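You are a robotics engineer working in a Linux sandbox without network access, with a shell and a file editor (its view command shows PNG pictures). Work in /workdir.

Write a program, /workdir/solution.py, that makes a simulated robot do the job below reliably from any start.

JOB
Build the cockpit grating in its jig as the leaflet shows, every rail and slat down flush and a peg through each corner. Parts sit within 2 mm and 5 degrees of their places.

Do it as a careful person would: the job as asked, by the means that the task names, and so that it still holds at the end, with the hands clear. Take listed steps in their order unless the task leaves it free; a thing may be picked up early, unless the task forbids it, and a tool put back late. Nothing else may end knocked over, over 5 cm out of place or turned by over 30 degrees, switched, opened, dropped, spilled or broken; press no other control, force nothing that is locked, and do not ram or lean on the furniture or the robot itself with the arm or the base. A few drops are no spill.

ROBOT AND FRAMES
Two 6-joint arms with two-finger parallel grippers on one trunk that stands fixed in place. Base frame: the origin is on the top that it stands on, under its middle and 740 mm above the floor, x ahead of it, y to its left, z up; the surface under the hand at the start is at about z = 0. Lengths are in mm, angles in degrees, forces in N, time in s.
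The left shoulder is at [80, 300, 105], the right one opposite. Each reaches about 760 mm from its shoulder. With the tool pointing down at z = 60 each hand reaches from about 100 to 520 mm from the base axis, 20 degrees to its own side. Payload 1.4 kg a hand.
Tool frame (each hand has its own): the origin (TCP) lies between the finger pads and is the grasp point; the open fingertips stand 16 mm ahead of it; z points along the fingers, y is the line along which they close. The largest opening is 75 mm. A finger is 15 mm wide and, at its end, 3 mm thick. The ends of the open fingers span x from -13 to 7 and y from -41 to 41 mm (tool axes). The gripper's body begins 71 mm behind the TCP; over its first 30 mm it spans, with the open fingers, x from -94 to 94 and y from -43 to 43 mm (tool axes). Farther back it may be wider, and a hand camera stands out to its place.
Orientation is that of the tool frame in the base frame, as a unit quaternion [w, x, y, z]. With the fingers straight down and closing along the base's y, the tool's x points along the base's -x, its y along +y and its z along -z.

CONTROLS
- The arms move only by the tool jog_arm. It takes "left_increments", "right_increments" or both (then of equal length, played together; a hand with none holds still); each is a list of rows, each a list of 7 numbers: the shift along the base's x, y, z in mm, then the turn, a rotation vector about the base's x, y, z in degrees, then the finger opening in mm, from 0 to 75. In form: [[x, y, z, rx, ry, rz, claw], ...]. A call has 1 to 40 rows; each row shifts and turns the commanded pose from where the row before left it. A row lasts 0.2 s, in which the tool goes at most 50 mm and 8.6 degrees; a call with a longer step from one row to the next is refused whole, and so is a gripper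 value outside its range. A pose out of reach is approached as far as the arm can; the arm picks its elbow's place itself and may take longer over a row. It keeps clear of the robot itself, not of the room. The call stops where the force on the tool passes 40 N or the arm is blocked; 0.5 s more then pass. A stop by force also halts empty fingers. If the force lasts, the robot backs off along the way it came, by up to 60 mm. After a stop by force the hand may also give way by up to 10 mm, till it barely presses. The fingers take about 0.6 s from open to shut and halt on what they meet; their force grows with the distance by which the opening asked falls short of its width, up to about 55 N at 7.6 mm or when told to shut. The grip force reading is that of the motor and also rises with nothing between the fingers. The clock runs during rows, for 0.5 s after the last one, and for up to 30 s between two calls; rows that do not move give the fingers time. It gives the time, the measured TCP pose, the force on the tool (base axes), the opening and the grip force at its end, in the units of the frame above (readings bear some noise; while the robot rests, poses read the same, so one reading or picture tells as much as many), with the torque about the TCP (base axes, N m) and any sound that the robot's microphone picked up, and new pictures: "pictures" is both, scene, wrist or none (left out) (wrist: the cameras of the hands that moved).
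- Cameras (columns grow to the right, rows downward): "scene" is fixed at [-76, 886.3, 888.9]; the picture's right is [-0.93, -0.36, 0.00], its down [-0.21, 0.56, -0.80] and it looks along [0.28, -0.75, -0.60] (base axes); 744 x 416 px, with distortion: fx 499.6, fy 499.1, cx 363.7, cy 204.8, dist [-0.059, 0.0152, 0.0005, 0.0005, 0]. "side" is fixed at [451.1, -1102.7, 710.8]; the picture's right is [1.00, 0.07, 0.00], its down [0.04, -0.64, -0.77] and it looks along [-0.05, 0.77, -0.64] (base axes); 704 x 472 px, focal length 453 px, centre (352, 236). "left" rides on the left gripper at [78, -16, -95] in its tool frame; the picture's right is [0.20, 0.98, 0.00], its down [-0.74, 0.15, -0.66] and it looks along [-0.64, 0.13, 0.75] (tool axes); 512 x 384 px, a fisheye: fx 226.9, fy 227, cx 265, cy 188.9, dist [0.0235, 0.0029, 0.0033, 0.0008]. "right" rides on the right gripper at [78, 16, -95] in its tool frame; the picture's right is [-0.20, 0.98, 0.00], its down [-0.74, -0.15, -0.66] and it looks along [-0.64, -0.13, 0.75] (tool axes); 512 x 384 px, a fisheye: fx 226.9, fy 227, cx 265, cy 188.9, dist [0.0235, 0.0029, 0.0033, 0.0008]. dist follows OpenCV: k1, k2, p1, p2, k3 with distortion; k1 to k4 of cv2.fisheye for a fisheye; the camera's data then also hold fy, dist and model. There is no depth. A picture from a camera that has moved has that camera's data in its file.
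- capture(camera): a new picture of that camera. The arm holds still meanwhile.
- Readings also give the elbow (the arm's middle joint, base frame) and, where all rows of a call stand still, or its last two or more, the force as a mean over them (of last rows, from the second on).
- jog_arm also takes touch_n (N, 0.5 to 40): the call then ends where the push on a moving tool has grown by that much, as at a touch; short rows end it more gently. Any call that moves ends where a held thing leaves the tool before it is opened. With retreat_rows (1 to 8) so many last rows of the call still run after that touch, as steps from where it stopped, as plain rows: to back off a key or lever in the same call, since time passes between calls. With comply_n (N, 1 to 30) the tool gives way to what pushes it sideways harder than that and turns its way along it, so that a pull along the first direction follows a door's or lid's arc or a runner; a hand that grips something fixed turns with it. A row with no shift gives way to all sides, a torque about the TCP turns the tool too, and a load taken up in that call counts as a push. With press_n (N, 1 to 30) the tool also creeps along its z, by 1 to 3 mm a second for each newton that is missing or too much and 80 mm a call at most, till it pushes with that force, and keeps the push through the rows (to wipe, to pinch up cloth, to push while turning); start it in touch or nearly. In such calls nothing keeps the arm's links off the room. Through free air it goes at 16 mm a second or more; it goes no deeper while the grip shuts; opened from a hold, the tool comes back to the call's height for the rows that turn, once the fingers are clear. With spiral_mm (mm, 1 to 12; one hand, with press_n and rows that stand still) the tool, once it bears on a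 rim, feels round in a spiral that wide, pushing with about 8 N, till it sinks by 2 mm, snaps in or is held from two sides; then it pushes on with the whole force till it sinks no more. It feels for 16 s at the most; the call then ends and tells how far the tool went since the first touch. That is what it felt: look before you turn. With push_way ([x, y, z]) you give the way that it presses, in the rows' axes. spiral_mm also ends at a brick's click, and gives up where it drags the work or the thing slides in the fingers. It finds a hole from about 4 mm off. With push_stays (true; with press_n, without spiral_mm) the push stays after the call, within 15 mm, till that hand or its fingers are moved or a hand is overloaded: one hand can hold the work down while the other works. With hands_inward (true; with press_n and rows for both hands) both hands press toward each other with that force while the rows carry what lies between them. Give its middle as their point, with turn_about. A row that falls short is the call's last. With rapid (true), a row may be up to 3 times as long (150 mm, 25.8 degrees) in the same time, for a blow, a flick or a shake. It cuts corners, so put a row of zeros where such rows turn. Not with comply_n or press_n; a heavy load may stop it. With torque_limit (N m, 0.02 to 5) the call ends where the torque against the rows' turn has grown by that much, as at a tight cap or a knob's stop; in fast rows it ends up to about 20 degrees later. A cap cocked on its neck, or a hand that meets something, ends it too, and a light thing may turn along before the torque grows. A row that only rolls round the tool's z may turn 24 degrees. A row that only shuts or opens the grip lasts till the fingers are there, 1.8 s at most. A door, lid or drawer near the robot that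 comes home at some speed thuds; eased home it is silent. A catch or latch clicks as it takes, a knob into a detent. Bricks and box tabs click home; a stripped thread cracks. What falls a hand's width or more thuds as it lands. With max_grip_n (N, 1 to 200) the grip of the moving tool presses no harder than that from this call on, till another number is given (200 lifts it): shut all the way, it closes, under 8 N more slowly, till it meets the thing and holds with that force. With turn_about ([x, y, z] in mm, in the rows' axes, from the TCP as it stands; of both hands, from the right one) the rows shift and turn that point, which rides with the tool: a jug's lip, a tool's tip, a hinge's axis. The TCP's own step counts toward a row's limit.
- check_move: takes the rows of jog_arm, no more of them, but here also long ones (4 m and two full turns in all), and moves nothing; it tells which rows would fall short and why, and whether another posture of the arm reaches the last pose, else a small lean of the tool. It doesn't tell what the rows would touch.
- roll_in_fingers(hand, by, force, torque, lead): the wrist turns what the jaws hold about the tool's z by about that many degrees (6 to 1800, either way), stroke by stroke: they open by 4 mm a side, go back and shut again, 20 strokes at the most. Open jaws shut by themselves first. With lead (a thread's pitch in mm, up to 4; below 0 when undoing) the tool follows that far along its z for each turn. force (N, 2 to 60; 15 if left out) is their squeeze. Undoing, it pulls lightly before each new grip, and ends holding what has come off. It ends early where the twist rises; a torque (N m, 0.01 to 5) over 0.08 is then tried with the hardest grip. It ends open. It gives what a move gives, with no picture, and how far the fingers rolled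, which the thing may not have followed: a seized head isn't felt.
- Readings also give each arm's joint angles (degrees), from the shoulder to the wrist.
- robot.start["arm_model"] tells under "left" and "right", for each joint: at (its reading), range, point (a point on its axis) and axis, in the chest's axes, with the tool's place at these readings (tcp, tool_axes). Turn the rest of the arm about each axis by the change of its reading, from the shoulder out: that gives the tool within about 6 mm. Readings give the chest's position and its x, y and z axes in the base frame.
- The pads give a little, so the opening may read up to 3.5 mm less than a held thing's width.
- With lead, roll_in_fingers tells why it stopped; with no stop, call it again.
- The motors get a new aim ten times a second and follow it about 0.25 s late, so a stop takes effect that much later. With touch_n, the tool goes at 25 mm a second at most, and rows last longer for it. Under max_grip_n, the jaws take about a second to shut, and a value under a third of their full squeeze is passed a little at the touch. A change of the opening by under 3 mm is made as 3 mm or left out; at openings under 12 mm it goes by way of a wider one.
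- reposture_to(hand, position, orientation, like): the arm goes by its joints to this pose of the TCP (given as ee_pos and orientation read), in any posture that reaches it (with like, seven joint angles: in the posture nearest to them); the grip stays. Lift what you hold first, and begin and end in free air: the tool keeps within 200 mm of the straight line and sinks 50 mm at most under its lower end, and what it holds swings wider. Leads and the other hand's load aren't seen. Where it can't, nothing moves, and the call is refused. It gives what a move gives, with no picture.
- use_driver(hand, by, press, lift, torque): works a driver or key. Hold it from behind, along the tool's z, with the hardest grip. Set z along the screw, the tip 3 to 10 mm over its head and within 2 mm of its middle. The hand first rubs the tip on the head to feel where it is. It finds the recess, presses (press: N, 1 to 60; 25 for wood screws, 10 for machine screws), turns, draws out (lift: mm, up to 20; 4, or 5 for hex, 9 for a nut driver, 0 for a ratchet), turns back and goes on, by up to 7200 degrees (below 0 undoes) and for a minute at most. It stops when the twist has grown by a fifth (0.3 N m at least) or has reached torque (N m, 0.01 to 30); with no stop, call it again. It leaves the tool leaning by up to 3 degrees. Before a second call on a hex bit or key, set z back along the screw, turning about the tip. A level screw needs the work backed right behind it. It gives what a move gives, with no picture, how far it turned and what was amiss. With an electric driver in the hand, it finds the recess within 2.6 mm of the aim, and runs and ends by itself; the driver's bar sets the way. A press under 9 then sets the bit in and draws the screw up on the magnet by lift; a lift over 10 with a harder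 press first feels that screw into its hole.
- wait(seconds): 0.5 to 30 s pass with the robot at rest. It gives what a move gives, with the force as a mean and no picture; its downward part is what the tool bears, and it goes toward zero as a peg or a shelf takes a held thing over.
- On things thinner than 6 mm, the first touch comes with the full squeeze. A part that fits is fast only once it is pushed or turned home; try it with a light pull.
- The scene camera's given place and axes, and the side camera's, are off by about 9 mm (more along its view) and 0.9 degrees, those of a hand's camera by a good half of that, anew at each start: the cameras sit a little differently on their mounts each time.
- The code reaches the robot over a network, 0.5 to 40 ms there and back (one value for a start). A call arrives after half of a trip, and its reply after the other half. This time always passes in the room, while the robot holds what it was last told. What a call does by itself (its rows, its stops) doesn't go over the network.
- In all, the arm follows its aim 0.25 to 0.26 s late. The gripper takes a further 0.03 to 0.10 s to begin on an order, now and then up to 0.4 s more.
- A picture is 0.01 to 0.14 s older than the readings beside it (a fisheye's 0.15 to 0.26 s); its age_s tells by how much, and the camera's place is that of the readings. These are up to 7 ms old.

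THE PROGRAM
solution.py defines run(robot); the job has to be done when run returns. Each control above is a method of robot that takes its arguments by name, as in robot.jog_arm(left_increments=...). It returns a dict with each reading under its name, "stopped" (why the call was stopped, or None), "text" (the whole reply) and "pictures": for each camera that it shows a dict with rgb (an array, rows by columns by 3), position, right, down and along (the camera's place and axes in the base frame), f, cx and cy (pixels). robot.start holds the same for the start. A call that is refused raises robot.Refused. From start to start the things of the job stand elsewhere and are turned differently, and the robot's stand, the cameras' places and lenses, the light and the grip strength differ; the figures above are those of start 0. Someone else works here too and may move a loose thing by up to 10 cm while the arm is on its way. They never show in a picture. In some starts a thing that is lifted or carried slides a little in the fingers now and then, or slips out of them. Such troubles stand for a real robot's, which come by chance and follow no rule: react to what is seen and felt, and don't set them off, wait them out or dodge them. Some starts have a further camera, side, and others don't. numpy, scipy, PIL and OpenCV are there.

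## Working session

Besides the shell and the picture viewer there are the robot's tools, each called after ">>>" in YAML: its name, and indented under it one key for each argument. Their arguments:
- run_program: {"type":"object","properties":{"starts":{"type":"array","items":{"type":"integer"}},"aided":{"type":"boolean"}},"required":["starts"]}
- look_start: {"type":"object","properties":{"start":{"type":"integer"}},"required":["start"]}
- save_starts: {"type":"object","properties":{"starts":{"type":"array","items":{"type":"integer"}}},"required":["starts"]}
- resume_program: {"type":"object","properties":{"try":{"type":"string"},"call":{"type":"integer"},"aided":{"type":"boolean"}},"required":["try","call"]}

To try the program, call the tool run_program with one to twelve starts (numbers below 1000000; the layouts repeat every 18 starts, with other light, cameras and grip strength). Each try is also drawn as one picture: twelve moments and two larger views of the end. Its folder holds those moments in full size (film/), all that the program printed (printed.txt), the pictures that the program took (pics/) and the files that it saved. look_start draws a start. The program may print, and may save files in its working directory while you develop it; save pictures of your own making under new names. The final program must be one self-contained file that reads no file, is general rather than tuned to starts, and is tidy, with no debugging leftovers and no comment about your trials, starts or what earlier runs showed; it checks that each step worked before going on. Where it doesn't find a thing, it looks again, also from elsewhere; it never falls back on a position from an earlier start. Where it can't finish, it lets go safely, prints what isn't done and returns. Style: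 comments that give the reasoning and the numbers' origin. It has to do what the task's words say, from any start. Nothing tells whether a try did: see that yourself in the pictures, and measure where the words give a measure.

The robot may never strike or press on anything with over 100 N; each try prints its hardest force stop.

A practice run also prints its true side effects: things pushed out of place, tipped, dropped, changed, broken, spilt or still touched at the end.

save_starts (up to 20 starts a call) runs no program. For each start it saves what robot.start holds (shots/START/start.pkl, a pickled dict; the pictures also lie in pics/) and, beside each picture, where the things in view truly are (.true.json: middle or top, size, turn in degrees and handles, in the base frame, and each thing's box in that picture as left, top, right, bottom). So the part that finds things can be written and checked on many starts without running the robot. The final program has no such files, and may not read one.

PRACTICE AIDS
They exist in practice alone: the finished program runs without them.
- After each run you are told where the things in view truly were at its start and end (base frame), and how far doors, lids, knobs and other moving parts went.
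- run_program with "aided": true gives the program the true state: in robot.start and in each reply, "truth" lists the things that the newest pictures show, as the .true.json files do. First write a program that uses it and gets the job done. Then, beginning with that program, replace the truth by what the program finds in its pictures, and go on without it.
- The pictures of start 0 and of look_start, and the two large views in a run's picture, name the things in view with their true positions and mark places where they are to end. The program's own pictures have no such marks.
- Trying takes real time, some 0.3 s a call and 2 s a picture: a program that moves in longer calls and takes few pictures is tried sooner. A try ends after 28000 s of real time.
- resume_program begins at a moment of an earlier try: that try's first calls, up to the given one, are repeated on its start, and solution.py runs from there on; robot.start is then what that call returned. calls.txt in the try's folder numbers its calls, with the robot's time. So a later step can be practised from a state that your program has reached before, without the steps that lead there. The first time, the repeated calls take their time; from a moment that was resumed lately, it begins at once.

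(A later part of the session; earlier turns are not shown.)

```bash
cd /workdir; cat src/00*.py src/10_frames.py src/20_shapes.py
```

```text
"""Build the cockpit grating in its jig.

The leaflet's order is kept: two long rails, two short rails, four corner pegs,
three long bearers, five cross slats.

Lengths are in mm, angles in radians unless multiplied by DEG. A pose is a 4x4
matrix; a twist is (rotation vector, shift) about a stated centre. Most helpers
also take whole stacks of poses, with NaN for what is out of reach.
"""
import functools
import itertools

import cv2
import numpy as np
from numpy.lib.stride_tricks import sliding_window_view
from scipy.linalg import block_diag
from scipy.ndimage import gaussian_filter1d

DEG = np.pi / 180
HANDS = ("left", "right")


# ---------------------------------------------------------------- frames

def rot_axis(axis, angle):
    i, j = (axis + 1) % 3, (axis + 2) % 3
    R = np.zeros(np.shape(angle) + (3, 3))
    R[..., axis, axis] = 1
    R[..., i, i] = R[..., j, j] = np.cos(angle)
    R[..., j, i] = np.sin(angle)
    R[..., i, j] = -R[..., j, i]
    return R


rot_x, rot_y, rot_z = (functools.partial(rot_axis, axis) for axis in range(3))


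def rot_about(vector):
    return cv2.Rodrigues(np.array(vector, float))[0]


def rot_vector(R):
    w = np.array([R[2, 1] - R[1, 2], R[0, 2] - R[2, 0], R[1, 0] - R[0, 1]]) / 2
    s, c = np.linalg.norm(w), (np.trace(R) - 1) / 2
    if s < 1e-4:
        return w if c > 0 else cv2.Rodrigues(np.ascontiguousarray(R))[0].ravel()
    return w * np.arctan2(s, c) / s


def pose(R=np.eye(3), p=(0, 0, 0)):
    T = np.zeros(np.broadcast_shapes(R.shape[:-2], np.shape(p)[:-1]) + (4, 4))
    T[..., :3, :3], T[..., :3, 3], T[..., 3, 3] = R, p, 1
    return T


def shift(x=0.0, y=0.0, z=0.0):
    return pose(p=np.stack(np.broadcast_arrays(x, y, z), -1))


def inverse(T):
    R = np.swapaxes(T[..., :3, :3], -1, -2)
    return pose(R, -(R @ T[..., :3, 3:])[..., 0])


def apply(T, points):
    turned = points @ np.swapaxes(T[..., :3, :3], -1, -2)
    return turned + (T[..., :3, 3] if np.ndim(points) == 1 else T[..., None, :3, 3])


def unit(v):
    return v / (np.linalg.norm(v, axis=-1, keepdims=True) + 1e-12)


def heading(T):
    return np.arctan2(T[1, 0], T[0, 0])


def motion(twist, centre):
    """The rigid motion that a twist about this centre stands for."""
    R = rot_about(twist[:3])
    return pose(R, centre - R @ centre + twist[3:])


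def twist_between(T0, T1, centre):
    E = T1 @ inverse(T0)
    return np.r_[rot_vector(E[:3, :3]), apply(E, centre) - centre]


def blend(T0, T1, share):
    """A pose on the straight way from T0 to T1."""
    return motion(twist_between(T0, T1, T0[:3, 3]) * share, T0[:3, 3]) @ T0


def spread(turn, move):
    """Six standard deviations of a twist from degrees and millimetres."""
    return np.r_[np.broadcast_to(turn, 3) * DEG, np.broadcast_to(move, 3)]


# ---------------------------------------------------------------- the arms' build
# Link sizes are those of robot.start["arm_model"]. Joints here are: base turn,
# shoulder, elbow, wrist pitch, wrist lean, roll; all zero with the upper arm
# upright and the tool pointing down.

DOWN = np.diag([-1.0, 1.0, -1.0])
ARM_BASE = {"left": np.array([60.0, 300, 105]), "right": np.array([60.0, -300, 105])}
READ_SIGN = {"left": np.array([-1, 1, 1, 1, 1, 1]), "right": np.array([1, 1, 1, 1, -1, -1])}
SHOULDER, UPPER_ARM, FOREARM, WRIST = 20.0, 264.0, (245.0, 60.0), 74.05
TOOL = pose(DOWN, (-44.0, 0, -166.25))
# The elbow is straight at -76 degrees; close to that the arm's joints no longer follow from the tool's pose.
JOINT_MIN = np.array([-148, -88, -63, -178, -88, -118]) * DEG
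JOINT_MAX = np.array([148, 118, 85, -2, 88, 118]) * DEG


def links(hand, q):
    """The frames of the six links and of the tool."""
    q = np.moveaxis(q, -1, 0)
    steps = (pose(rot_z(q[0]), ARM_BASE[hand]), pose(rot_y(q[1]), (SHOULDER, 0, 0)),
             pose(rot_y(q[2]), (0, 0, UPPER_ARM)), pose(rot_y(q[3]), (FOREARM[0], 0, FOREARM[1])),
             pose(rot_x(q[4]), (0, 0, -WRIST)), pose(rot_z(q[5])), TOOL)
    return list(itertools.accumulate(steps, np.matmul))


def forward(hand, q):
    return links(hand, q)[-1]


def solve_joints(hand, T):
    """Joint angles for a tool pose, with the elbow up."""
    flange = T @ inverse(TOOL)
    wx, wy, wz = np.moveaxis(flange[..., :3, 3] - ARM_BASE[hand], -1, 0)
    turn = np.arctan2(wy, wx)
    M = rot_z(-turn) @ flange[..., :3, :3]
    pitch = np.arctan2(M[..., 0, 2], M[..., 2, 2])
    x = np.hypot(wx, wy) - SHOULDER + WRIST * np.sin(pitch)
    z = wz + WRIST * np.cos(pitch)
    fore = np.hypot(*FOREARM)
    c = (x * x + z * z - UPPER_ARM ** 2 - fore ** 2) / (2 * UPPER_ARM * fore)
    bend = np.arccos(np.where(np.abs(c) < 1, c, np.nan))
    shoulder = np.arctan2(x, z) - np.arctan2(fore * np.sin(bend), UPPER_ARM + fore * c)
    elbow = bend - np.arctan2(*FOREARM)
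    return np.stack([turn, shoulder, elbow, pitch - shoulder - elbow,
                     -np.arcsin(np.clip(M[..., 1, 2], -1, 1)), np.arctan2(M[..., 1, 0], M[..., 1, 1])], -1)


def joint_room(q):
    """How far the joint nearest to a limit is from it."""
    return np.nan_to_num(np.minimum(q - JOINT_MIN, JOINT_MAX - q).min(-1), nan=-1.0)


def read_pose(reply, hand):
    w, *v = unit(np.array(reply[hand + "_orientation"], float))
    return pose(rot_about(unit(np.array(v)) * 2 * np.arctan2(np.linalg.norm(v), w)),
                reply[hand + "_ee_pos"])


def read_joints(reply, hand):
    """Joint readings are rounded to 0.1 degree, so they are refined by the finer position reading."""
    q = (np.delete(reply[hand + "_joint angles"], 2) - [0, 0, 90, 90, 90, 0]) * READ_SIGN[hand] * DEG
    T = forward(hand, q)
    J = np.array([twist_between(T, forward(hand, q + 1e-4 * e), T[:3, 3]) for e in np.eye(6)]).T / 1e-4
    weight = 1 / spread(0.06, 0.1) ** 2
    miss = twist_between(T, read_pose(reply, hand), T[:3, 3])
    return q + np.linalg.solve((J.T * weight) @ J + np.eye(6) / (0.04 * DEG) ** 2, J.T @ (weight * miss))


def nominal_mount(hand):
    """The hand camera in the tool frame, as the task gives it."""
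    s = 1 if hand == "right" else -1
    u, _, v = np.linalg.svd([[-0.203 * s, -0.738, -0.643], [0.979, -0.153 * s, -0.133 * s], [0, -0.657, 0.754]])
    return pose(u @ v, (78, 16 * s, -94.4))


class Calibration:
    """Where an arm's tool and camera truly are, given its joint readings.

    The unknowns are joint offsets, the base's tilt and shift, the camera's mount,
    the joints' sag under gravity and their backlash. They differ at each start
    and are learnt from the pictures; SPREAD is how far they may be from zero.
    """
    OFFSET, TILT, SHIFT, MOUNT, SAG, BACKLASH = (slice(0, 6), slice(6, 8), slice(8, 11), slice(11, 17),
                                                 slice(17, 21), slice(21, 27))
    SPREAD = np.r_[np.array([1.5, 1.5, 1.5, 3, 2, 2]) * DEG, [0.7 * DEG] * 2, [12] * 3, spread(0.6, 6),
                   np.array([0.05, 0.1, 0.8, 0.8]) * DEG, [0.12 * DEG] * 6]
    # Rough masses (kg) and centres of the links after the base, and each one's joint axis.
    MASSES = ((1.5, (0, 0, 130), 1), (1.0, (122, 0, 54), 1), (0.5, (0, 0, -57), 1), (1.1, (0, 0, -55), 0))
    MEAN_TORQUE = np.array([8.0, 5.0, 0, 0])

    def __init__(self, hand):
        self.hand = hand
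        self.values = np.zeros(len(self.SPREAD))
        self.nominal = nominal_mount(hand)

    def gravity_torque(self, q):
        frames = links(self.hand, q)[1:5]
        torque, mass, moment = [], 0, 0
        for T, (m, centre, axis) in zip(frames[::-1], self.MASSES[::-1]):
            mass, moment = mass + m, moment + m * apply(T, centre)
            lever = moment - mass * T[..., :3, 3]
            torque.insert(0, 9.81e-3 * (lever[..., 0] * T[..., 1, axis] - lever[..., 1] * T[..., 0, axis]))
        return np.stack(torque, -1) - self.MEAN_TORQUE

    def base(self, v):
        return motion(np.r_[v[self.TILT], 0, v[self.SHIFT]], ARM_BASE[self.hand])

    def joint_error(self, q, way, v):
        error = np.zeros(np.shape(q)) + v[self.OFFSET] + v[self.BACKLASH] * way
        error[..., 1:5] += v[self.SAG] * self.gravity_torque(q)
        return error

    def tool(self, q, way=0.0, values=None):
        """`way` is the sense, -1 to 1, in which each joint moved last."""
        v = self.values if values is None else values
        return self.base(v) @ forward(self.hand, q + self.joint_error(q, way, v))

    def mount(self, values=None):
        v = self.values if values is None else values
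        return motion(v[self.MOUNT], self.nominal[:3, 3]) @ self.nominal

    def camera(self, q, way, values=None):
        return self.tool(q, way, values) @ self.mount(values)

    def camera_slopes(self, q, way):
        """How the camera's twist changes with each unknown."""
        T = self.camera(q, way)
        steps = self.SPREAD * 1e-3
        return np.array([twist_between(T, self.camera(q, way, self.values + step), T[:3, 3])
                         for step in np.diag(steps)]).T / steps

    def joints(self, T, way=0.0):
        """The readings at which the tool truly is at T."""
        q = solve_joints(self.hand, inverse(self.base(self.values)) @ T)
        return q - self.joint_error(q, way, self.values)
# ---------------------------------------------------------------- the things' shapes
# The parts' outer sizes are the kit's; notches, holes and the jig were measured in
# close pictures. A bar lies along its x with its underside at z = 0.

LONG_RAIL, SHORT_RAIL, PEG, BEARER, SLAT = "long rail", "short rail", "corner peg", "long bearer", "cross slat"
JIG, RACK, LEAFLET = "jig", "peg rack", "leaflet"
BARS = (LONG_RAIL, SHORT_RAIL, BEARER, SLAT)
PITCH = 42.0
BOARD_TOP, STOP_TOP, BAR_HEIGHT = 12.2, 18.6, 20.0
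PEG_RADIUS, PEG_LENGTH = 5.85, 34.0
BEVEL = 0.7
RACK_HOLES, RACK_FLOOR = (-67.5, -22.5, 22.5, 67.5), 6.0
LEAFLET_LEAN = pose(rot_y(32 * DEG))
KIT = {LONG_RAIL: 2, SHORT_RAIL: 2, PEG: 4, BEARER: 3, SLAT: 5, RACK: 1, LEAFLET: 1}

BENCH, TEAK, BOARD, RED, PALE, STEEL, PAPER = range(7)
# Each material's colour on a face that looks up, and the shade of that face, of the
# four upright ones and of a bore's wall.
TOP_COLOURS = np.array([[105, 120, 145], [152, 104, 74], [182, 156, 124], [156, 100, 92], [200, 178, 145],
                        [95, 90, 85], [175, 172, 168]], float)
SHADES = np.array([1, 0.47, 0.47, 0.47, 0.47, 0.33])
PALETTE = (TOP_COLOURS[:, None] * SHADES[:, None]).reshape(-1, 3)


class Blocks:
    """A shape made of boxes (x0, x1, y0, y1, z0, z1, material), with bores and screw heads."""

    def __init__(self, boxes, bores=(), screws=()):
        boxes = np.array(boxes, float)
        self.los = np.minimum(boxes[:, 0:6:2], boxes[:, 1:6:2])
        self.his = np.maximum(boxes[:, 0:6:2], boxes[:, 1:6:2])
        self.lo, self.hi = self.los.min(0), self.his.max(0)
        self.materials = boxes[:, 6].astype(int)
        self.bores, self.screws = bores, screws
        rows = list(self.straight_edges())
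        for x, y, radius, _, top in (*bores, *screws):
            for a in np.linspace(0, 2 * np.pi, 14 if radius > 5 else 6, endpoint=False):
                out = np.array([np.cos(a), np.sin(a), 0])
                rows.append(np.r_[[x, y, top] + radius * out, -out[1], out[0], 0, 0, 0, 1, 0, 0, 0, 1])
        rows = np.array(rows)
        self.points, self.tangents, self.faces = rows[:, :3], rows[:, 3:6], rows[:, 6:12].reshape(-1, 2, 3)
        self.convex = rows[:, 12] > 0

    def straight_edges(self):
        """Points on the union's edges: where one or three of four neighbouring cells are solid."""
        grid = [np.unique(np.r_[self.los[:, a], self.his[:, a]].round(4)) for a in range(3)]
        cells = np.stack(np.meshgrid(*[(g[1:] + g[:-1]) / 2 for g in grid], indexing="ij"), -1)[..., None, :]
        solid = np.pad(((cells > self.los) & (cells < self.his)).all(-1).any(-1), 1)
        e = np.eye(3)
        for a, b, c in ((0, 1, 2), (1, 2, 0), (2, 0, 1)):
            for j, k in itertools.product(range(len(grid[b])), range(len(grid[c]))):
                around = solid.transpose(a, b, c)[1:-1, j:j + 2, k:k + 2].reshape(-1, 4)
                count = around.sum(1)
                code = np.where(count == 1, around.argmax(1), np.where(count == 3, 4 + around.argmin(1), -1))
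                cuts = np.r_[0, np.flatnonzero(np.diff(code)) + 1, len(code)]
                for first, last in zip(cuts, cuts[1:]):
                    if code[first] < 0:
                        continue
                    convex, corner = code[first] < 4, code[first] % 4
                    normals = np.r_[e[b] * (1 - corner // 2 * 2), e[c] * (1 - corner % 2 * 2)] * (1 if convex else -1)
                    start, length = grid[a][first], grid[a][last] - grid[a][first]
                    n, clear = max(1, round(length / (6 if length > 100 else 3.5))), min(1.2, length / 4)
                    for u in start + clear + (np.arange(n) + 0.5) * (length - 2 * clear) / n:
                        yield np.r_[e[a] * u + e[b] * grid[b][j] + e[c] * grid[c][k], e[a], normals, convex]

    def edges(self, eye):
        """Edge points that face the eye, their tangents, and how far the bevel sets their outline back."""
        sight = unit(eye - self.points)
        facing = np.einsum("nfi,ni->nf", self.faces, sight)
        seen = np.where(self.convex, (facing > 0).any(1), (facing > 0).all(1))
        across = unit(np.cross(sight, self.tangents))
        reach = np.einsum("nfi,ni->nf", self.faces, across)
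        outline = self.convex & (reach.prod(1) > 0)
        setback = -BEVEL * (outline * np.sign(reach[:, 0]) * np.abs(reach).min(1))[:, None] * across
        return self.points[seen], self.tangents[seen], setback[seen]

    def cast(self, eye, rays):
        """The rays that hit: their index, distance, the face's normal and its material."""
        slope = 1 / np.where(np.abs(rays) < 1e-9, 1e-9, rays)
        a, b = (self.lo - eye) * slope, (self.hi - eye) * slope
        hit = np.flatnonzero(np.maximum(np.minimum(a, b).max(1), 0) < np.maximum(a, b).min(1))
        a, b = (self.los - eye) * slope[hit, None], (self.his - eye) * slope[hit, None]
        near = np.minimum(a, b)
        depth = near.max(2)
        depth[(depth > np.maximum(a, b).min(2)) | (depth < 0)] = np.inf
        row = np.flatnonzero(np.isfinite(depth).any(1))
        box = depth[row].argmin(1)
        hit, depth, axis = hit[row], depth[row, box], near[row, box].argmax(1)
        rays, material = rays[hit], self.materials[box]
        normal = -np.eye(3)[axis] * np.sign(rays)
        at, keep = eye + rays * depth[:, None], np.ones(len(hit), bool)
        for x, y, radius, bottom, top in self.bores:
            inside = (axis == 2) & (np.hypot(at[:, 0] - x, at[:, 1] - y) < radius)
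            normal[inside] = 0
            out = at[inside] + rays[inside] * (top - bottom) / np.abs(rays[inside, 2:])
            keep[inside] = np.hypot(out[:, 0] - x, out[:, 1] - y) > radius
        for x, y, radius, _, _ in self.screws:
            material[(axis == 2) & (np.hypot(at[:, 0] - x, at[:, 1] - y) < radius)] = STEEL
        return hit[keep], depth[keep], normal[keep], material[keep]

    def distance(self, points):
        """Signed distance of points from the shape."""
        out = np.maximum(self.los - points[:, None], points[:, None] - self.his)
        return (np.linalg.norm(np.maximum(out, 0), axis=2) + np.minimum(out.max(2), 0)).min(1)

    def skin(self):
        """Points that stand for the shape in tests for room."""
        return self.points[self.convex][::3]


class Dowel:
    """A peg, along z from its foot."""
    lo = np.array([-PEG_RADIUS, -PEG_RADIUS, 0])
    hi = np.array([PEG_RADIUS, PEG_RADIUS, PEG_LENGTH])

    @staticmethod
    def ring(angles):
        return np.stack([np.cos(angles), np.sin(angles), 0 * angles], 1)

    def edges(self, eye):
        toward = np.arctan2(eye[1], eye[0])
        half = np.arccos(min(1, PEG_RADIUS / (np.hypot(eye[0], eye[1]) + 1e-6)))
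        angles = np.arange(16) * np.pi / 8
        out, along = self.ring(toward + angles), self.ring(toward + angles + np.pi / 2)
        points, tangents, setback = [], [], []
        for z, sense in ((0, -1), (PEG_LENGTH, 1)):
            rim = out * PEG_RADIUS + [0, 0, z]
            across = unit(np.cross(eye - rim, along))
            a, b = (across * out).sum(1), across[:, 2] * sense
            seen = (np.cos(angles) > np.cos(half)) | ((eye[2] - z) * sense > 0)
            points.append(rim[seen])
            tangents.append(along[seen])
            setback.append((-BEVEL * ((a * b > 0) * np.sign(a) * np.minimum(abs(a), abs(b)))[:, None] * across)[seen])
        heights = np.outer(np.arange(2, PEG_LENGTH - 1, 2.0), [0, 0, 1])
        for side in self.ring(toward + np.array([-half, half])):
            points.append(side * PEG_RADIUS + heights)
            tangents.append(0 * heights + [0, 0, 1])
            setback.append(0 * heights)
        return np.concatenate(points), np.concatenate(tangents), np.concatenate(setback)

    def cast(self, eye, rays):
        a, b = rays[:, 0] ** 2 + rays[:, 1] ** 2 + 1e-12, rays[:, :2] @ eye[:2]
        root = b * b - a * (eye[:2] @ eye[:2] - PEG_RADIUS ** 2)
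        hit = np.flatnonzero(root > 0)
        rays, a, b, root = rays[hit], a[hit], b[hit], np.sqrt(root[hit])
        rise = np.where(np.abs(rays[:, 2]) < 1e-9, 1e-9, rays[:, 2])
        caps = np.sort([-eye[2] / rise, (PEG_LENGTH - eye[2]) / rise], axis=0)
        wall = (-b - root) / a
        depth = np.maximum(caps[0], wall)
        keep = (depth < np.minimum(caps[1], (root - b) / a)) & (depth > 0)
        normal = np.where((caps[0] > wall)[:, None], np.outer(-np.sign(rise), [0, 0, 1]),
                          (eye + rays * depth[:, None]) * [1, 1, 0] / PEG_RADIUS)
        return hit[keep], depth[keep], normal[keep], np.full(keep.sum(), PALE)

    def distance(self, points):
        out = np.stack([np.hypot(points[:, 0], points[:, 1]) - PEG_RADIUS,
                        np.abs(points[:, 2] - PEG_LENGTH / 2) - PEG_LENGTH / 2], 1)
        return np.linalg.norm(np.maximum(out, 0), axis=1) + np.minimum(out.max(1), 0)

    def skin(self):
        ring = self.ring(np.arange(8) * np.pi / 4) * PEG_RADIUS
        return np.concatenate([ring + [0, 0, z] for z in np.linspace(0, PEG_LENGTH, 5)])


def teeth(half_length, notches):
    """The spans of wood that notches 20.5 mm wide leave standing along a bar."""
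    ends = [-half_length, *(PITCH * (k - (notches - 1) / 2) + s * 10.25 for k in range(notches) for s in (-1, 1)),
            half_length]
    return list(zip(ends[::2], ends[1::2]))


def make_shapes():
    corners = list(itertools.product((-1, 1), repeat=2))
    jig = [(-162.2, 162.2, -120.2, 120.2, 0, BOARD_TOP, BOARD)]
    for a, b in corners:
        for x0, x1, y0, y1 in ((148.4, 160, 58, 118.4), (99.9, 148.4, 106.6, 118.4), (99.9, 113.9, 59.55, 73.5)):
            jig.append((a * x0, a * x1, b * y0, b * y1, BOARD_TOP, STOP_TOP, RED))
    # Both kinds of rail have their pockets on their +y side.
    return {
        JIG: Blocks(jig, screws=[(a * 42, b * 63, 3.55, BOARD_TOP, BOARD_TOP) for a, b in corners]),
        LONG_RAIL: Blocks([(-148, 148, -16, 16, 0, 10, TEAK), (-115.75, 115.75, -16, 3.8, 10, 20, TEAK)]
                          + [(a, b, 3.8, 16, 10, 20, TEAK) for a, b in teeth(115.75, 5)],
                          bores=[(x, 0, 6.0, 0, 10) for x in (-132, 132)]),
        SHORT_RAIL: Blocks([(-73.8, 73.8, -16, 16, 0, 10, TEAK), (-106, 106, -16, 3.8, 10, 20, TEAK)]
                           + [(a, b, 3.8, 16, 10, 20, TEAK) for a, b in teeth(106, 3)],
                           bores=[(x, 0, 6.0, 10, 20) for x in (-90, 90)]),
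        BEARER: Blocks([(-115.75, 115.75, -10, 10, 0, 10, TEAK)]
                       + [(a, b, -10, 10, 10, 20, TEAK) for a, b in teeth(128, 5)]),
        SLAT: Blocks([(-86, 86, -10, 10, 10, 20, TEAK)] + [(a, b, -10, 10, 0, 10, TEAK) for a, b in teeth(73.8, 3)]),
        PEG: Dowel(),
        RACK: Blocks([(-100, 100, -15, 15, 0, 20, PALE)], bores=[(x, 0, 6.5, 0, 20) for x in RACK_HOLES]),
        LEAFLET: Blocks([(0, 2, -210, 210, 0, 297, PAPER)]),
    }


SHAPES = make_shapes()

# A finger's cross-sections in the tool frame, from tip to root: z, x from, x to, thickness.
FINGER = np.array([[19.5, 2, 6, 2.4], [12, -7, 7, 4], [0, -19, 7, 7], [-20, -39, 7, 14], [-40, -65, 7, 25],
                   [-56, -100, 7, 31]])
# The point of a fingertip that a picture shows as its apex; y counts outward from the pad.
FINGER_APEX = np.array([4.0, 1.2, 19.0])


class Thing:
    """Something on the bench, with the pose it is believed to have."""

    def __init__(self, kind, T):
        self.kind, self.shape, self.T = kind, SHAPES[kind], T
        self.middle = (self.shape.lo + self.shape.hi) / 2
        self.radius = np.linalg.norm(self.shape.hi - self.middle)
        self.seat = None

    @property
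    def centre(self):
        return apply(self.T, self.middle)

    @property
    def corners(self):
        return apply(self.T, box_corners(self.shape))

    def distance(self, points):
        return self.shape.distance(apply(inverse(self.T), points))


def box_corners(shape):
    return np.array(list(itertools.product(*zip(shape.lo, shape.hi))))


def resting_poses(kind):
    """The ways in which a thing can lie on level ground with its middle over the origin, upright first."""
    shape = SHAPES[kind]
    if kind == PEG:
        turns = [np.eye(3), rot_y(np.pi / 2)]
    elif kind in BARS:
        ends = (0, np.pi) if kind in (LONG_RAIL, SHORT_RAIL) else (0,)
        turns = [rot_z(end) @ rot_x(k * np.pi / 2) for k in range(4) for end in ends]
    else:
        turns = [np.eye(3)]
    boxes = [box_corners(shape) @ R.T for R in turns]
    return [pose(R, -np.r_[box.mean(0)[:2], box[:, 2].min()]) for R, box in zip(turns, boxes)]cat: 'src/00*.py': No such file or directory
```

```bash
cd /workdir; cat src/30_vision.py
```

```text
# ---------------------------------------------------------------- fitting shapes to pictures

class Lens:
    """A hand camera's fisheye."""

    def __init__(self, picture):
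        self.focal = np.array([picture["f"], picture.get("fy", picture["f"])])
        self.centre = np.array([picture["cx"], picture["cy"]])
        self.series = np.r_[picture["dist"][3::-1], 1]

    def project(self, points):
        r = np.hypot(points[..., 0], points[..., 1]) + 1e-9
        t = np.arctan2(r, points[..., 2])
        return points[..., :2] * (t * np.polyval(self.series, t * t) / r)[..., None] * self.focal + self.centre

    def rays(self, pixels):
        a = (pixels - self.centre) / self.focal
        t = r = np.hypot(a[..., 0], a[..., 1]) + 1e-9
        for _ in range(5):
            t = r / np.polyval(self.series, t * t)
        return np.concatenate([a * (np.sin(t) / r)[..., None], np.cos(t)[..., None]], -1)


def sample(image, pixels):
    pixels = pixels.astype(np.float32)
    return cv2.remap(image, pixels[..., 0], pixels[..., 1], cv2.INTER_LINEAR, borderMode=cv2.BORDER_REPLICATE)


def look_up(image, pixels):
    """As `sample`, for a list of any length."""
    padded = np.pad(pixels, ((0, 1000 - len(pixels) % 1000), (0, 0)))
    return sample(image, padded.reshape(-1, 1000, 2)).ravel()[:len(pixels)]


def tones(rgb):
    """Log brightness and two log colour ratios: steps in them don't depend on light or colour cast."""
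    r, g, b = np.moveaxis(np.log(rgb + 8.0), -1, 0)
    return np.stack([(r + g + b) / 3, 1.5 * (r - g), 1.5 * (g - b)], -1)


def ramp(values, zero, one):
    return np.clip((values - zero) / (one - zero), 0, 1)


def cast(things, eye, rays):
    """For each ray the distance to what it meets, that face's place in the palette and the thing's index."""
    depth = np.where(rays[:, 2] < -1e-6, -eye[2] / np.minimum(rays[:, 2], -1e-6), 1e5)
    colour, owner = np.zeros(len(rays), int), np.full(len(rays), -1)
    for k, thing in enumerate(things):
        R, offset = thing.T[:3, :3], thing.centre - eye
        gap = offset @ offset - thing.radius ** 2
        near = np.flatnonzero(rays @ offset > np.sqrt(gap)) if gap > 0 else np.arange(len(rays))
        if len(near):
            hit, t, normal, material = thing.shape.cast((eye - thing.T[:3, 3]) @ R, rays[near] @ R)
            hit = near[hit]
            # A thing believed to lie a little under the bench's top still covers it.
            front = t < depth[hit] + 8 * (owner[hit] < 0)
            hit, normal = hit[front], normal[front] @ R.T
            side = np.round(np.arctan2(normal[:, 1], normal[:, 0]) / (np.pi / 2)).astype(int) % 4
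            face = np.where(normal[:, 2] > 0.5, 0, np.where(normal.any(1), 1 + side, 5))
            depth[hit], colour[hit], owner[hit] = t[front], material[front] * len(SHADES) + face, k
    return depth, colour, owner


def gripper_mask(lens, mount, opening, size):
    """The pixels that a hand's own fingers and body cover."""
    mask = np.zeros(size, np.uint8)

    def cover(corners):
        corners = np.array(corners, float)
        fine = corners[:, None, None] + (corners[None, :, None] - corners[:, None, None]) * np.linspace(0, 1, 5)[:, None]
        pixels = lens.project(apply(inverse(mount), fine.reshape(-1, 3)))
        cv2.fillConvexPoly(mask, cv2.convexHull(pixels.round().astype(np.int32)), 1)

    for side, k in itertools.product((-1, 1), range(len(FINGER) - 1)):
        cover([(x, side * (opening / 2 + y), z) for z, x0, x1, t in FINGER[k:k + 2] for x in (x0, x1) for y in (0, t)])
    cover(list(itertools.product((2, -100), (-54, 54), (-58, -85))))
    cover(list(itertools.product((-10, -80), (-32, 32), (-85, -260))))
    return cv2.dilate(mask, np.ones((3, 3), np.uint8)) > 0


class Edges:
    """Points on the things' edges and, along each one's normal, the places where a picture matches it."""

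    def choose(self, expected, tolerance):
        """Each point's best match near the expected shift: its shift, weight (0 to 1) and error."""
        weight = self.score * np.exp(-0.5 * ((self.shifts - expected[:, None]) / tolerance[:, None]) ** 2)
        best = np.arange(len(weight)), weight.argmax(1)
        return self.shifts[best], weight[best], self.errors[best]

    def agreement(self, thing):
        """The share of a thing's edges that the picture confirms, and how many there were to see."""
        own = (self.owner == self.things.index(thing)) & self.telling if thing in self.things else np.zeros(0, bool)
        return (float(self.weight[own].mean()), int(own.sum())) if own.any() else (0.0, 0)


class View:
    """A hand camera's picture, the arm's readings with it, and the pose the camera is believed to have."""
    ACROSS = np.arange(-3.75, 4, 0.5)                                  # a profile's pixels across an edge
    WINDOW = np.exp(-0.5 * (np.arange(-3.5, 3.6, 0.5) / 2.2) ** 2)
    BLUR = 2.0                                                         # the cameras' blur, in half pixels
    CLOSE = 1.5                                                        # the reach of the last, finest pass

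    def __init__(self, picture, calibration, q, way, opening):
        self.rgb, self.lens = picture["rgb"], Lens(picture)
        self.calibration, self.q, self.way, self.opening = calibration, q, way, opening
        self.palette, self.edges = PALETTE, None
        self.reset()

    def reset(self):
        """Take the camera's pose, and what its own hand hides, from the calibration as it stands."""
        self.T = self.calibration.camera(self.q, self.way)
        self.hidden = gripper_mask(self.lens, self.calibration.mount(), self.opening, self.rgb.shape[:2])
        v, u = np.indices(self.hidden.shape)
        # The fisheye's picture ends in a circle of about 262 pixels.
        usable = ~self.hidden & (np.hypot(u - self.lens.centre[0], v - self.lens.centre[1]) < 258)
        usable = np.pad(usable[2:-2, 2:-2], 2).astype(np.uint8)
        self.free = cv2.distanceTransform(usable, cv2.DIST_L2, 3)

    def stuff(self):
        """For each pixel how much it looks like bench, any wood, teak, pale wood and paper (0 to 255).

        The fingers are neutral grey, which takes out the colour cast. Against them the two colour
        ratios sum to -0.35 on the bench, 0.63 on pale wood and 1.0 on teak, and only pale wood has
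        the second above the first, by 0.17.
        """
        tone = tones(cv2.GaussianBlur(self.rgb.astype(np.float32), (0, 0), 0.6))
        light, a, b = np.moveaxis(tone, -1, 0)
        grey = np.median(tone[self.hidden & (light > 2.8) & (light < 4.5)], axis=0)
        warmth, yellow = a + b - grey[1] - grey[2], cv2.blur(b - a - grey[2] + grey[1], (3, 3))
        bench, wood = ramp(warmth, -0.08, -0.22), ramp(warmth, 0.05, 0.5)
        pale = wood * ramp(yellow, 0.05, 0.12)
        paper = (1 - bench) * ramp(warmth, 0.35, 0.2) * ramp(light - grey[0], 0.65, 0.95)
        paper = cv2.morphologyEx(paper, cv2.MORPH_CLOSE, np.ones((25, 25), np.uint8))
        return (np.stack([bench, wood, wood - pale, pale, paper]) * 255).astype(np.uint8)

    @property
    def eye(self):
        return self.T[:3, 3]

    def project(self, points):
        return self.lens.project((points - self.eye) @ self.T[:3, :3])

    def rays(self, pixels):
        return self.lens.rays(pixels) @ self.T[:3, :3].T

    def margin(self, pixels):
        """How many pixels these places lie from anything that can't be used."""
        u, v = np.moveaxis(pixels.round().astype(int), -1, 0)
        return self.free[v.clip(0, self.free.shape[0] - 1), u.clip(0, self.free.shape[1] - 1)]

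    def sight_of(self, thing):
        """How well the view can show a thing: the share of it in the picture, over its distance squared."""
        points = apply(thing.T, thing.shape.skin())
        return np.mean((self.margin(self.project(points)) > 3) * 300 ** 2 / ((points - self.eye) ** 2).sum(1))

    def visible_edges(self, targets, things):
        found = [[], [], [], []]
        for k, thing in enumerate(targets):
            points, tangents, setback = thing.shape.edges(apply(inverse(thing.T), self.eye))
            R = thing.T[:3, :3]
            for column, part in zip(found, (apply(thing.T, points), tangents @ R.T, setback @ R.T, [k] * len(points))):
                column.append(part)
        points, tangents, setback, owner = map(np.concatenate, found)
        pixels, distance = self.project(points), np.linalg.norm(points - self.eye, axis=1)
        seen = self.margin(pixels) > 3
        seen[seen] = cast(things, self.eye, unit(points[seen] - self.eye))[0] > distance[seen] - 1 - 9 * (points[seen, 2] < 0)
        slopes = np.stack([self.project(points + 0.01 * e) - pixels for e in np.eye(3)], -1) / 0.01
        along = np.einsum("nij,nj->ni", slopes, tangents)
        # Edges seen end-on say nothing; of the rest one per 2.5 pixels and direction is enough.
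        seen &= np.linalg.norm(along, axis=1) * distance > 0.3 * self.lens.focal[0]
        direction = np.round(np.arctan2(along[:, 1], along[:, 0]) / (np.pi / 3)) % 3
        cell = np.where(seen, np.c_[pixels // 2.5, direction].astype(int) @ [3000, 3, 1], -1)
        keep = np.unique(cell, return_index=True)[1]
        keep = keep[seen[keep]]
        e = Edges()
        e.things, e.points, e.owner, e.uv, e.along = list(targets), points[keep], owner[keep], pixels[keep], unit(along[keep])
        e.normal = e.along[:, ::-1] * [-1, 1]
        e.slope = np.einsum("ni,nij->nj", e.normal, slopes[keep])
        e.setback = (e.slope * setback[keep]).sum(1)
        return e

    def measure(self, e, things, reach):
        """Draw the profile expected across each edge and look for it within `reach` pixels."""
        def line(steps):
            return e.uv[:, None] + e.normal[:, None] * steps[:, None]

        e.reach = reach
        e.colours = cast(things, self.eye, self.rays(line(self.ACROSS).reshape(-1, 2)))[1].reshape(len(e.uv), -1)
        pixels = line(np.arange(-3.75 - reach, 4 + reach, 0.5))
        image = self.rgb.astype(np.float32)
        profile = sum(sample(image, pixels + a * e.along[:, None]) for a in (-1.2, 0, 1.2)) / 3
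        e.profile = gaussian_filter1d(profile, 1.0, axis=1, mode="nearest")
        seen = np.diff(tones(e.profile), axis=1)
        paint = self.palette[e.colours]
        if reach <= self.CLOSE:
            # Soft shadows bias a match, so once the edge is found each side takes the colour it shows.
            half, skip = len(self.ACROSS) // 2, int(2 * reach)
            for side in (1, -1):
                colours = e.colours[:, ::side][:, :half]
                run = np.cumprod(colours == colours[:, :1], axis=1) > 0
                shown = e.profile[:, ::side][:, skip + 1:skip + 3].mean(1, keepdims=True)
                np.copyto(paint[:, ::side][:, :half], shown, where=(run & run[:, 5:6])[..., None])
        drawn = np.diff(tones(gaussian_filter1d(paint, self.BLUR, axis=1, mode="nearest")), axis=1)

        size = len(self.WINDOW)
        product = np.einsum("nscu,nuc->ns", sliding_window_view(seen, size, axis=1), drawn * self.WINDOW[:, None])
        seen_power = sliding_window_view((seen * seen).sum(2), size, axis=1) @ self.WINDOW
        drawn_power = ((drawn * drawn).sum(2) @ self.WINDOW + 1e-9)[:, None]
        # 4e-4 is the power that grain alone gives a profile.
        likeness = product / np.sqrt(drawn_power * (seen_power + 4e-4))
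        steps = np.arange(-reach, reach + 0.1, 0.5)
        likeness[self.margin(line(steps)) < 2.5] = 0
        e.telling = drawn_power[:, 0] > 1e-3
        a, b, c = likeness[:, :-2], likeness[:, 1:-1], likeness[:, 2:]
        peak = (b >= a) & (b > c) & (b > 0.5) & e.telling[:, None]
        gain = np.maximum(product / drawn_power, 1e-3)[:, 1:-1]
        e.shifts = steps[1:-1] + peak * 0.25 * (a - c) / np.minimum(a - 2 * b + c, -1e-6) - e.setback[:, None]
        e.score = peak * np.clip((b - 0.45) / 0.45, 0, 1) * np.minimum(1, np.minimum(1.7 * gain, 2.5 / gain))
        e.errors = np.sqrt(0.3 ** 2 + 5e-4 / np.minimum(drawn_power, seen_power[:, 1:-1] + 1e-6))

    def learn_colours(self, e, shifts):
        """Fit the palette to the matched profiles, since the faces' shades depend on the light."""
        good = np.flatnonzero(e.weight > 0.3)
        if len(good) < 20:
            return
        first = np.round((shifts + e.setback + e.reach)[good] * 2).astype(int).clip(0, int(4 * e.reach))
        seen = e.profile[good[:, None], first[:, None] + np.arange(len(self.ACROSS))][:, 2:-2].reshape(-1, 3)
        mix = gaussian_filter1d(np.eye(len(PALETTE), dtype=np.float32)[e.colours[good]], self.BLUR, axis=1, mode="nearest")
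        mix = mix[:, 2:-2].reshape(-1, len(PALETTE))
        usual = PALETTE * seen.mean(0) / (mix @ PALETTE).mean(0)
        self.palette = np.maximum(np.linalg.solve(mix.T @ mix + 8 * np.eye(len(usual)), mix.T @ seen + 8 * usual), 5)

    def best_fit(self, targets, covariance, things, riders=(), tries=1):
        """Fit from the believed poses and from others that are likely too, and keep the best."""
        items = [self, *targets]
        before, fits = [item.T for item in items], []
        draws = np.random.default_rng(0).normal(size=(tries, len(covariance))) @ np.linalg.cholesky(covariance).T
        draws[:2] = 0
        for k, start in enumerate(draws):
            edges = self.fit(targets, covariance, things, riders, start, 1.2 if k else 2.5)
            if edges:
                fits.append((edges.support, edges, [item.T for item in items]))
            for item, T in zip(items, before):
                item.T = T
        _, edges, after = max(fits, key=lambda fit: fit[0], default=(0, None, before))
        for item, T in zip(items, after):
            item.T = T
        return edges

    def fit(self, targets, covariance, things, riders, start, deviations):
        """Move the camera and the targets till their edges match the picture.

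        `covariance` is that of the twists of camera and targets, in this order; the edges are
        sought within so many of its deviations at first. Riders move along with the camera. Returns the edges, with
        the twists and their new covariance, or None if nothing is in view.
        """
        def advance(twists):
            middles = [self.eye] + [thing.centre for thing in targets]
            moves = [motion(twist, middle) for twist, middle in zip(twists.reshape(-1, 6), middles)]
            for item, move in zip([self, *targets], moves):
                item.T = (moves[0] @ move if item in riders else move) @ item.T

        prior = np.linalg.inv(covariance)
        total, reach = start.copy(), None
        advance(start)
        while reach != self.CLOSE:
            e = self.visible_edges(targets, things)
            if len(e.points) < 4:
                return None
            J = np.zeros((len(e.points), len(prior)))
            J[:, :6] = -np.c_[np.cross(e.points - self.eye, e.slope), e.slope]
            for k, thing in enumerate(targets):
                own = e.owner == k
                J[own, 6 * k + 6:6 * k + 12] = np.c_[np.cross(e.points[own] - thing.centre, e.slope[own]), e.slope[own]]
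                if thing in riders:
                    J[own, :6] = 0
            if reach is None:
                variance = ((J @ covariance) * J).sum(1)
                counts = np.bincount(e.owner, minlength=len(targets))
                far = np.clip(deviations * np.sqrt(np.bincount(e.owner, variance, len(targets)) / (counts + 1)), 4, 28)
                reach = np.ceil(far.max())
            else:
                reach = max(np.floor(0.6 * reach), 2.5) if reach > 2.5 else self.CLOSE
            self.measure(e, things, reach)
            step, limit = np.zeros(len(prior)), np.minimum(reach, far[e.owner])
            for tolerance in np.geomspace(np.maximum(0.6 * limit, 1), np.maximum(0.15 * limit, 0.8), 7):
                shifts, e.weight, errors = e.choose(J @ step, tolerance)
                # Neighbouring points err alike, so six of them count as one.
                weights = e.weight / (errors ** 2 + (0.25 * tolerance) ** 2) / 6
                information = (J.T * weights) @ J + prior
                step = np.linalg.solve(information, J.T @ (weights * shifts) - prior @ total)
            total += step
            advance(step)
            if reach > self.CLOSE:
                edges = e
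                if reach <= 5:
                    self.learn_colours(e, shifts)
        edges.twists, edges.covariance = total, np.linalg.inv(information)
        edges.support = (edges.weight[edges.telling] - 0.3).sum() - total @ prior @ total / 2
        return edges


def find_fingertips(pictures, lens, mount, opening):
    """The pixels of both fingertips, or None.

    The fingers are dark and stay put in the picture, so the brightest of several
    pictures shows them as two clean wedges.
    """
    bright = np.max([cv2.GaussianBlur(rgb.max(2).astype(np.float32), (0, 0), 0.6) for rgb in pictures], axis=0)
    ahead, aside = np.meshgrid(np.arange(-34, 34, 0.25), np.arange(-30, 30, 0.25), indexing="ij")
    tips = []
    for side in (-1, 1):
        points = (np.array([FINGER_APEX, FINGER_APEX + [0, 1.8, -16]]) + [0, opening / 2, 0]) * [1, side, 1]
        tip, root = lens.project(apply(inverse(mount), points))
        axis = unit(tip - root)
        pixels = tip + ahead[..., None] * axis + aside[..., None] * axis[::-1] * [-1, 1]
        patch = sample(bright, pixels)
        dark, light = np.percentile(patch[:20], 12), np.percentile(patch[-100:], 30)
        labels = cv2.connectedComponents((patch < (dark + light) / 2).astype(np.uint8))[1]
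        if light < 1.4 * dark or not labels[:8].any():
            return None
        wedge = labels == np.bincount(labels[:8][labels[:8] > 0]).argmax()
        end = np.flatnonzero(wedge.any(1))[-1]
        # A fingertip is under 12 pixels wide.
        if not 10 < end < len(wedge) - 8 or wedge[end - 8].sum() > 48:
            return None
        tips.append(pixels[end - 8:end - 3][wedge[end - 8:end - 3]].mean(0) + 1.5 * axis)
    return np.array(tips)
```

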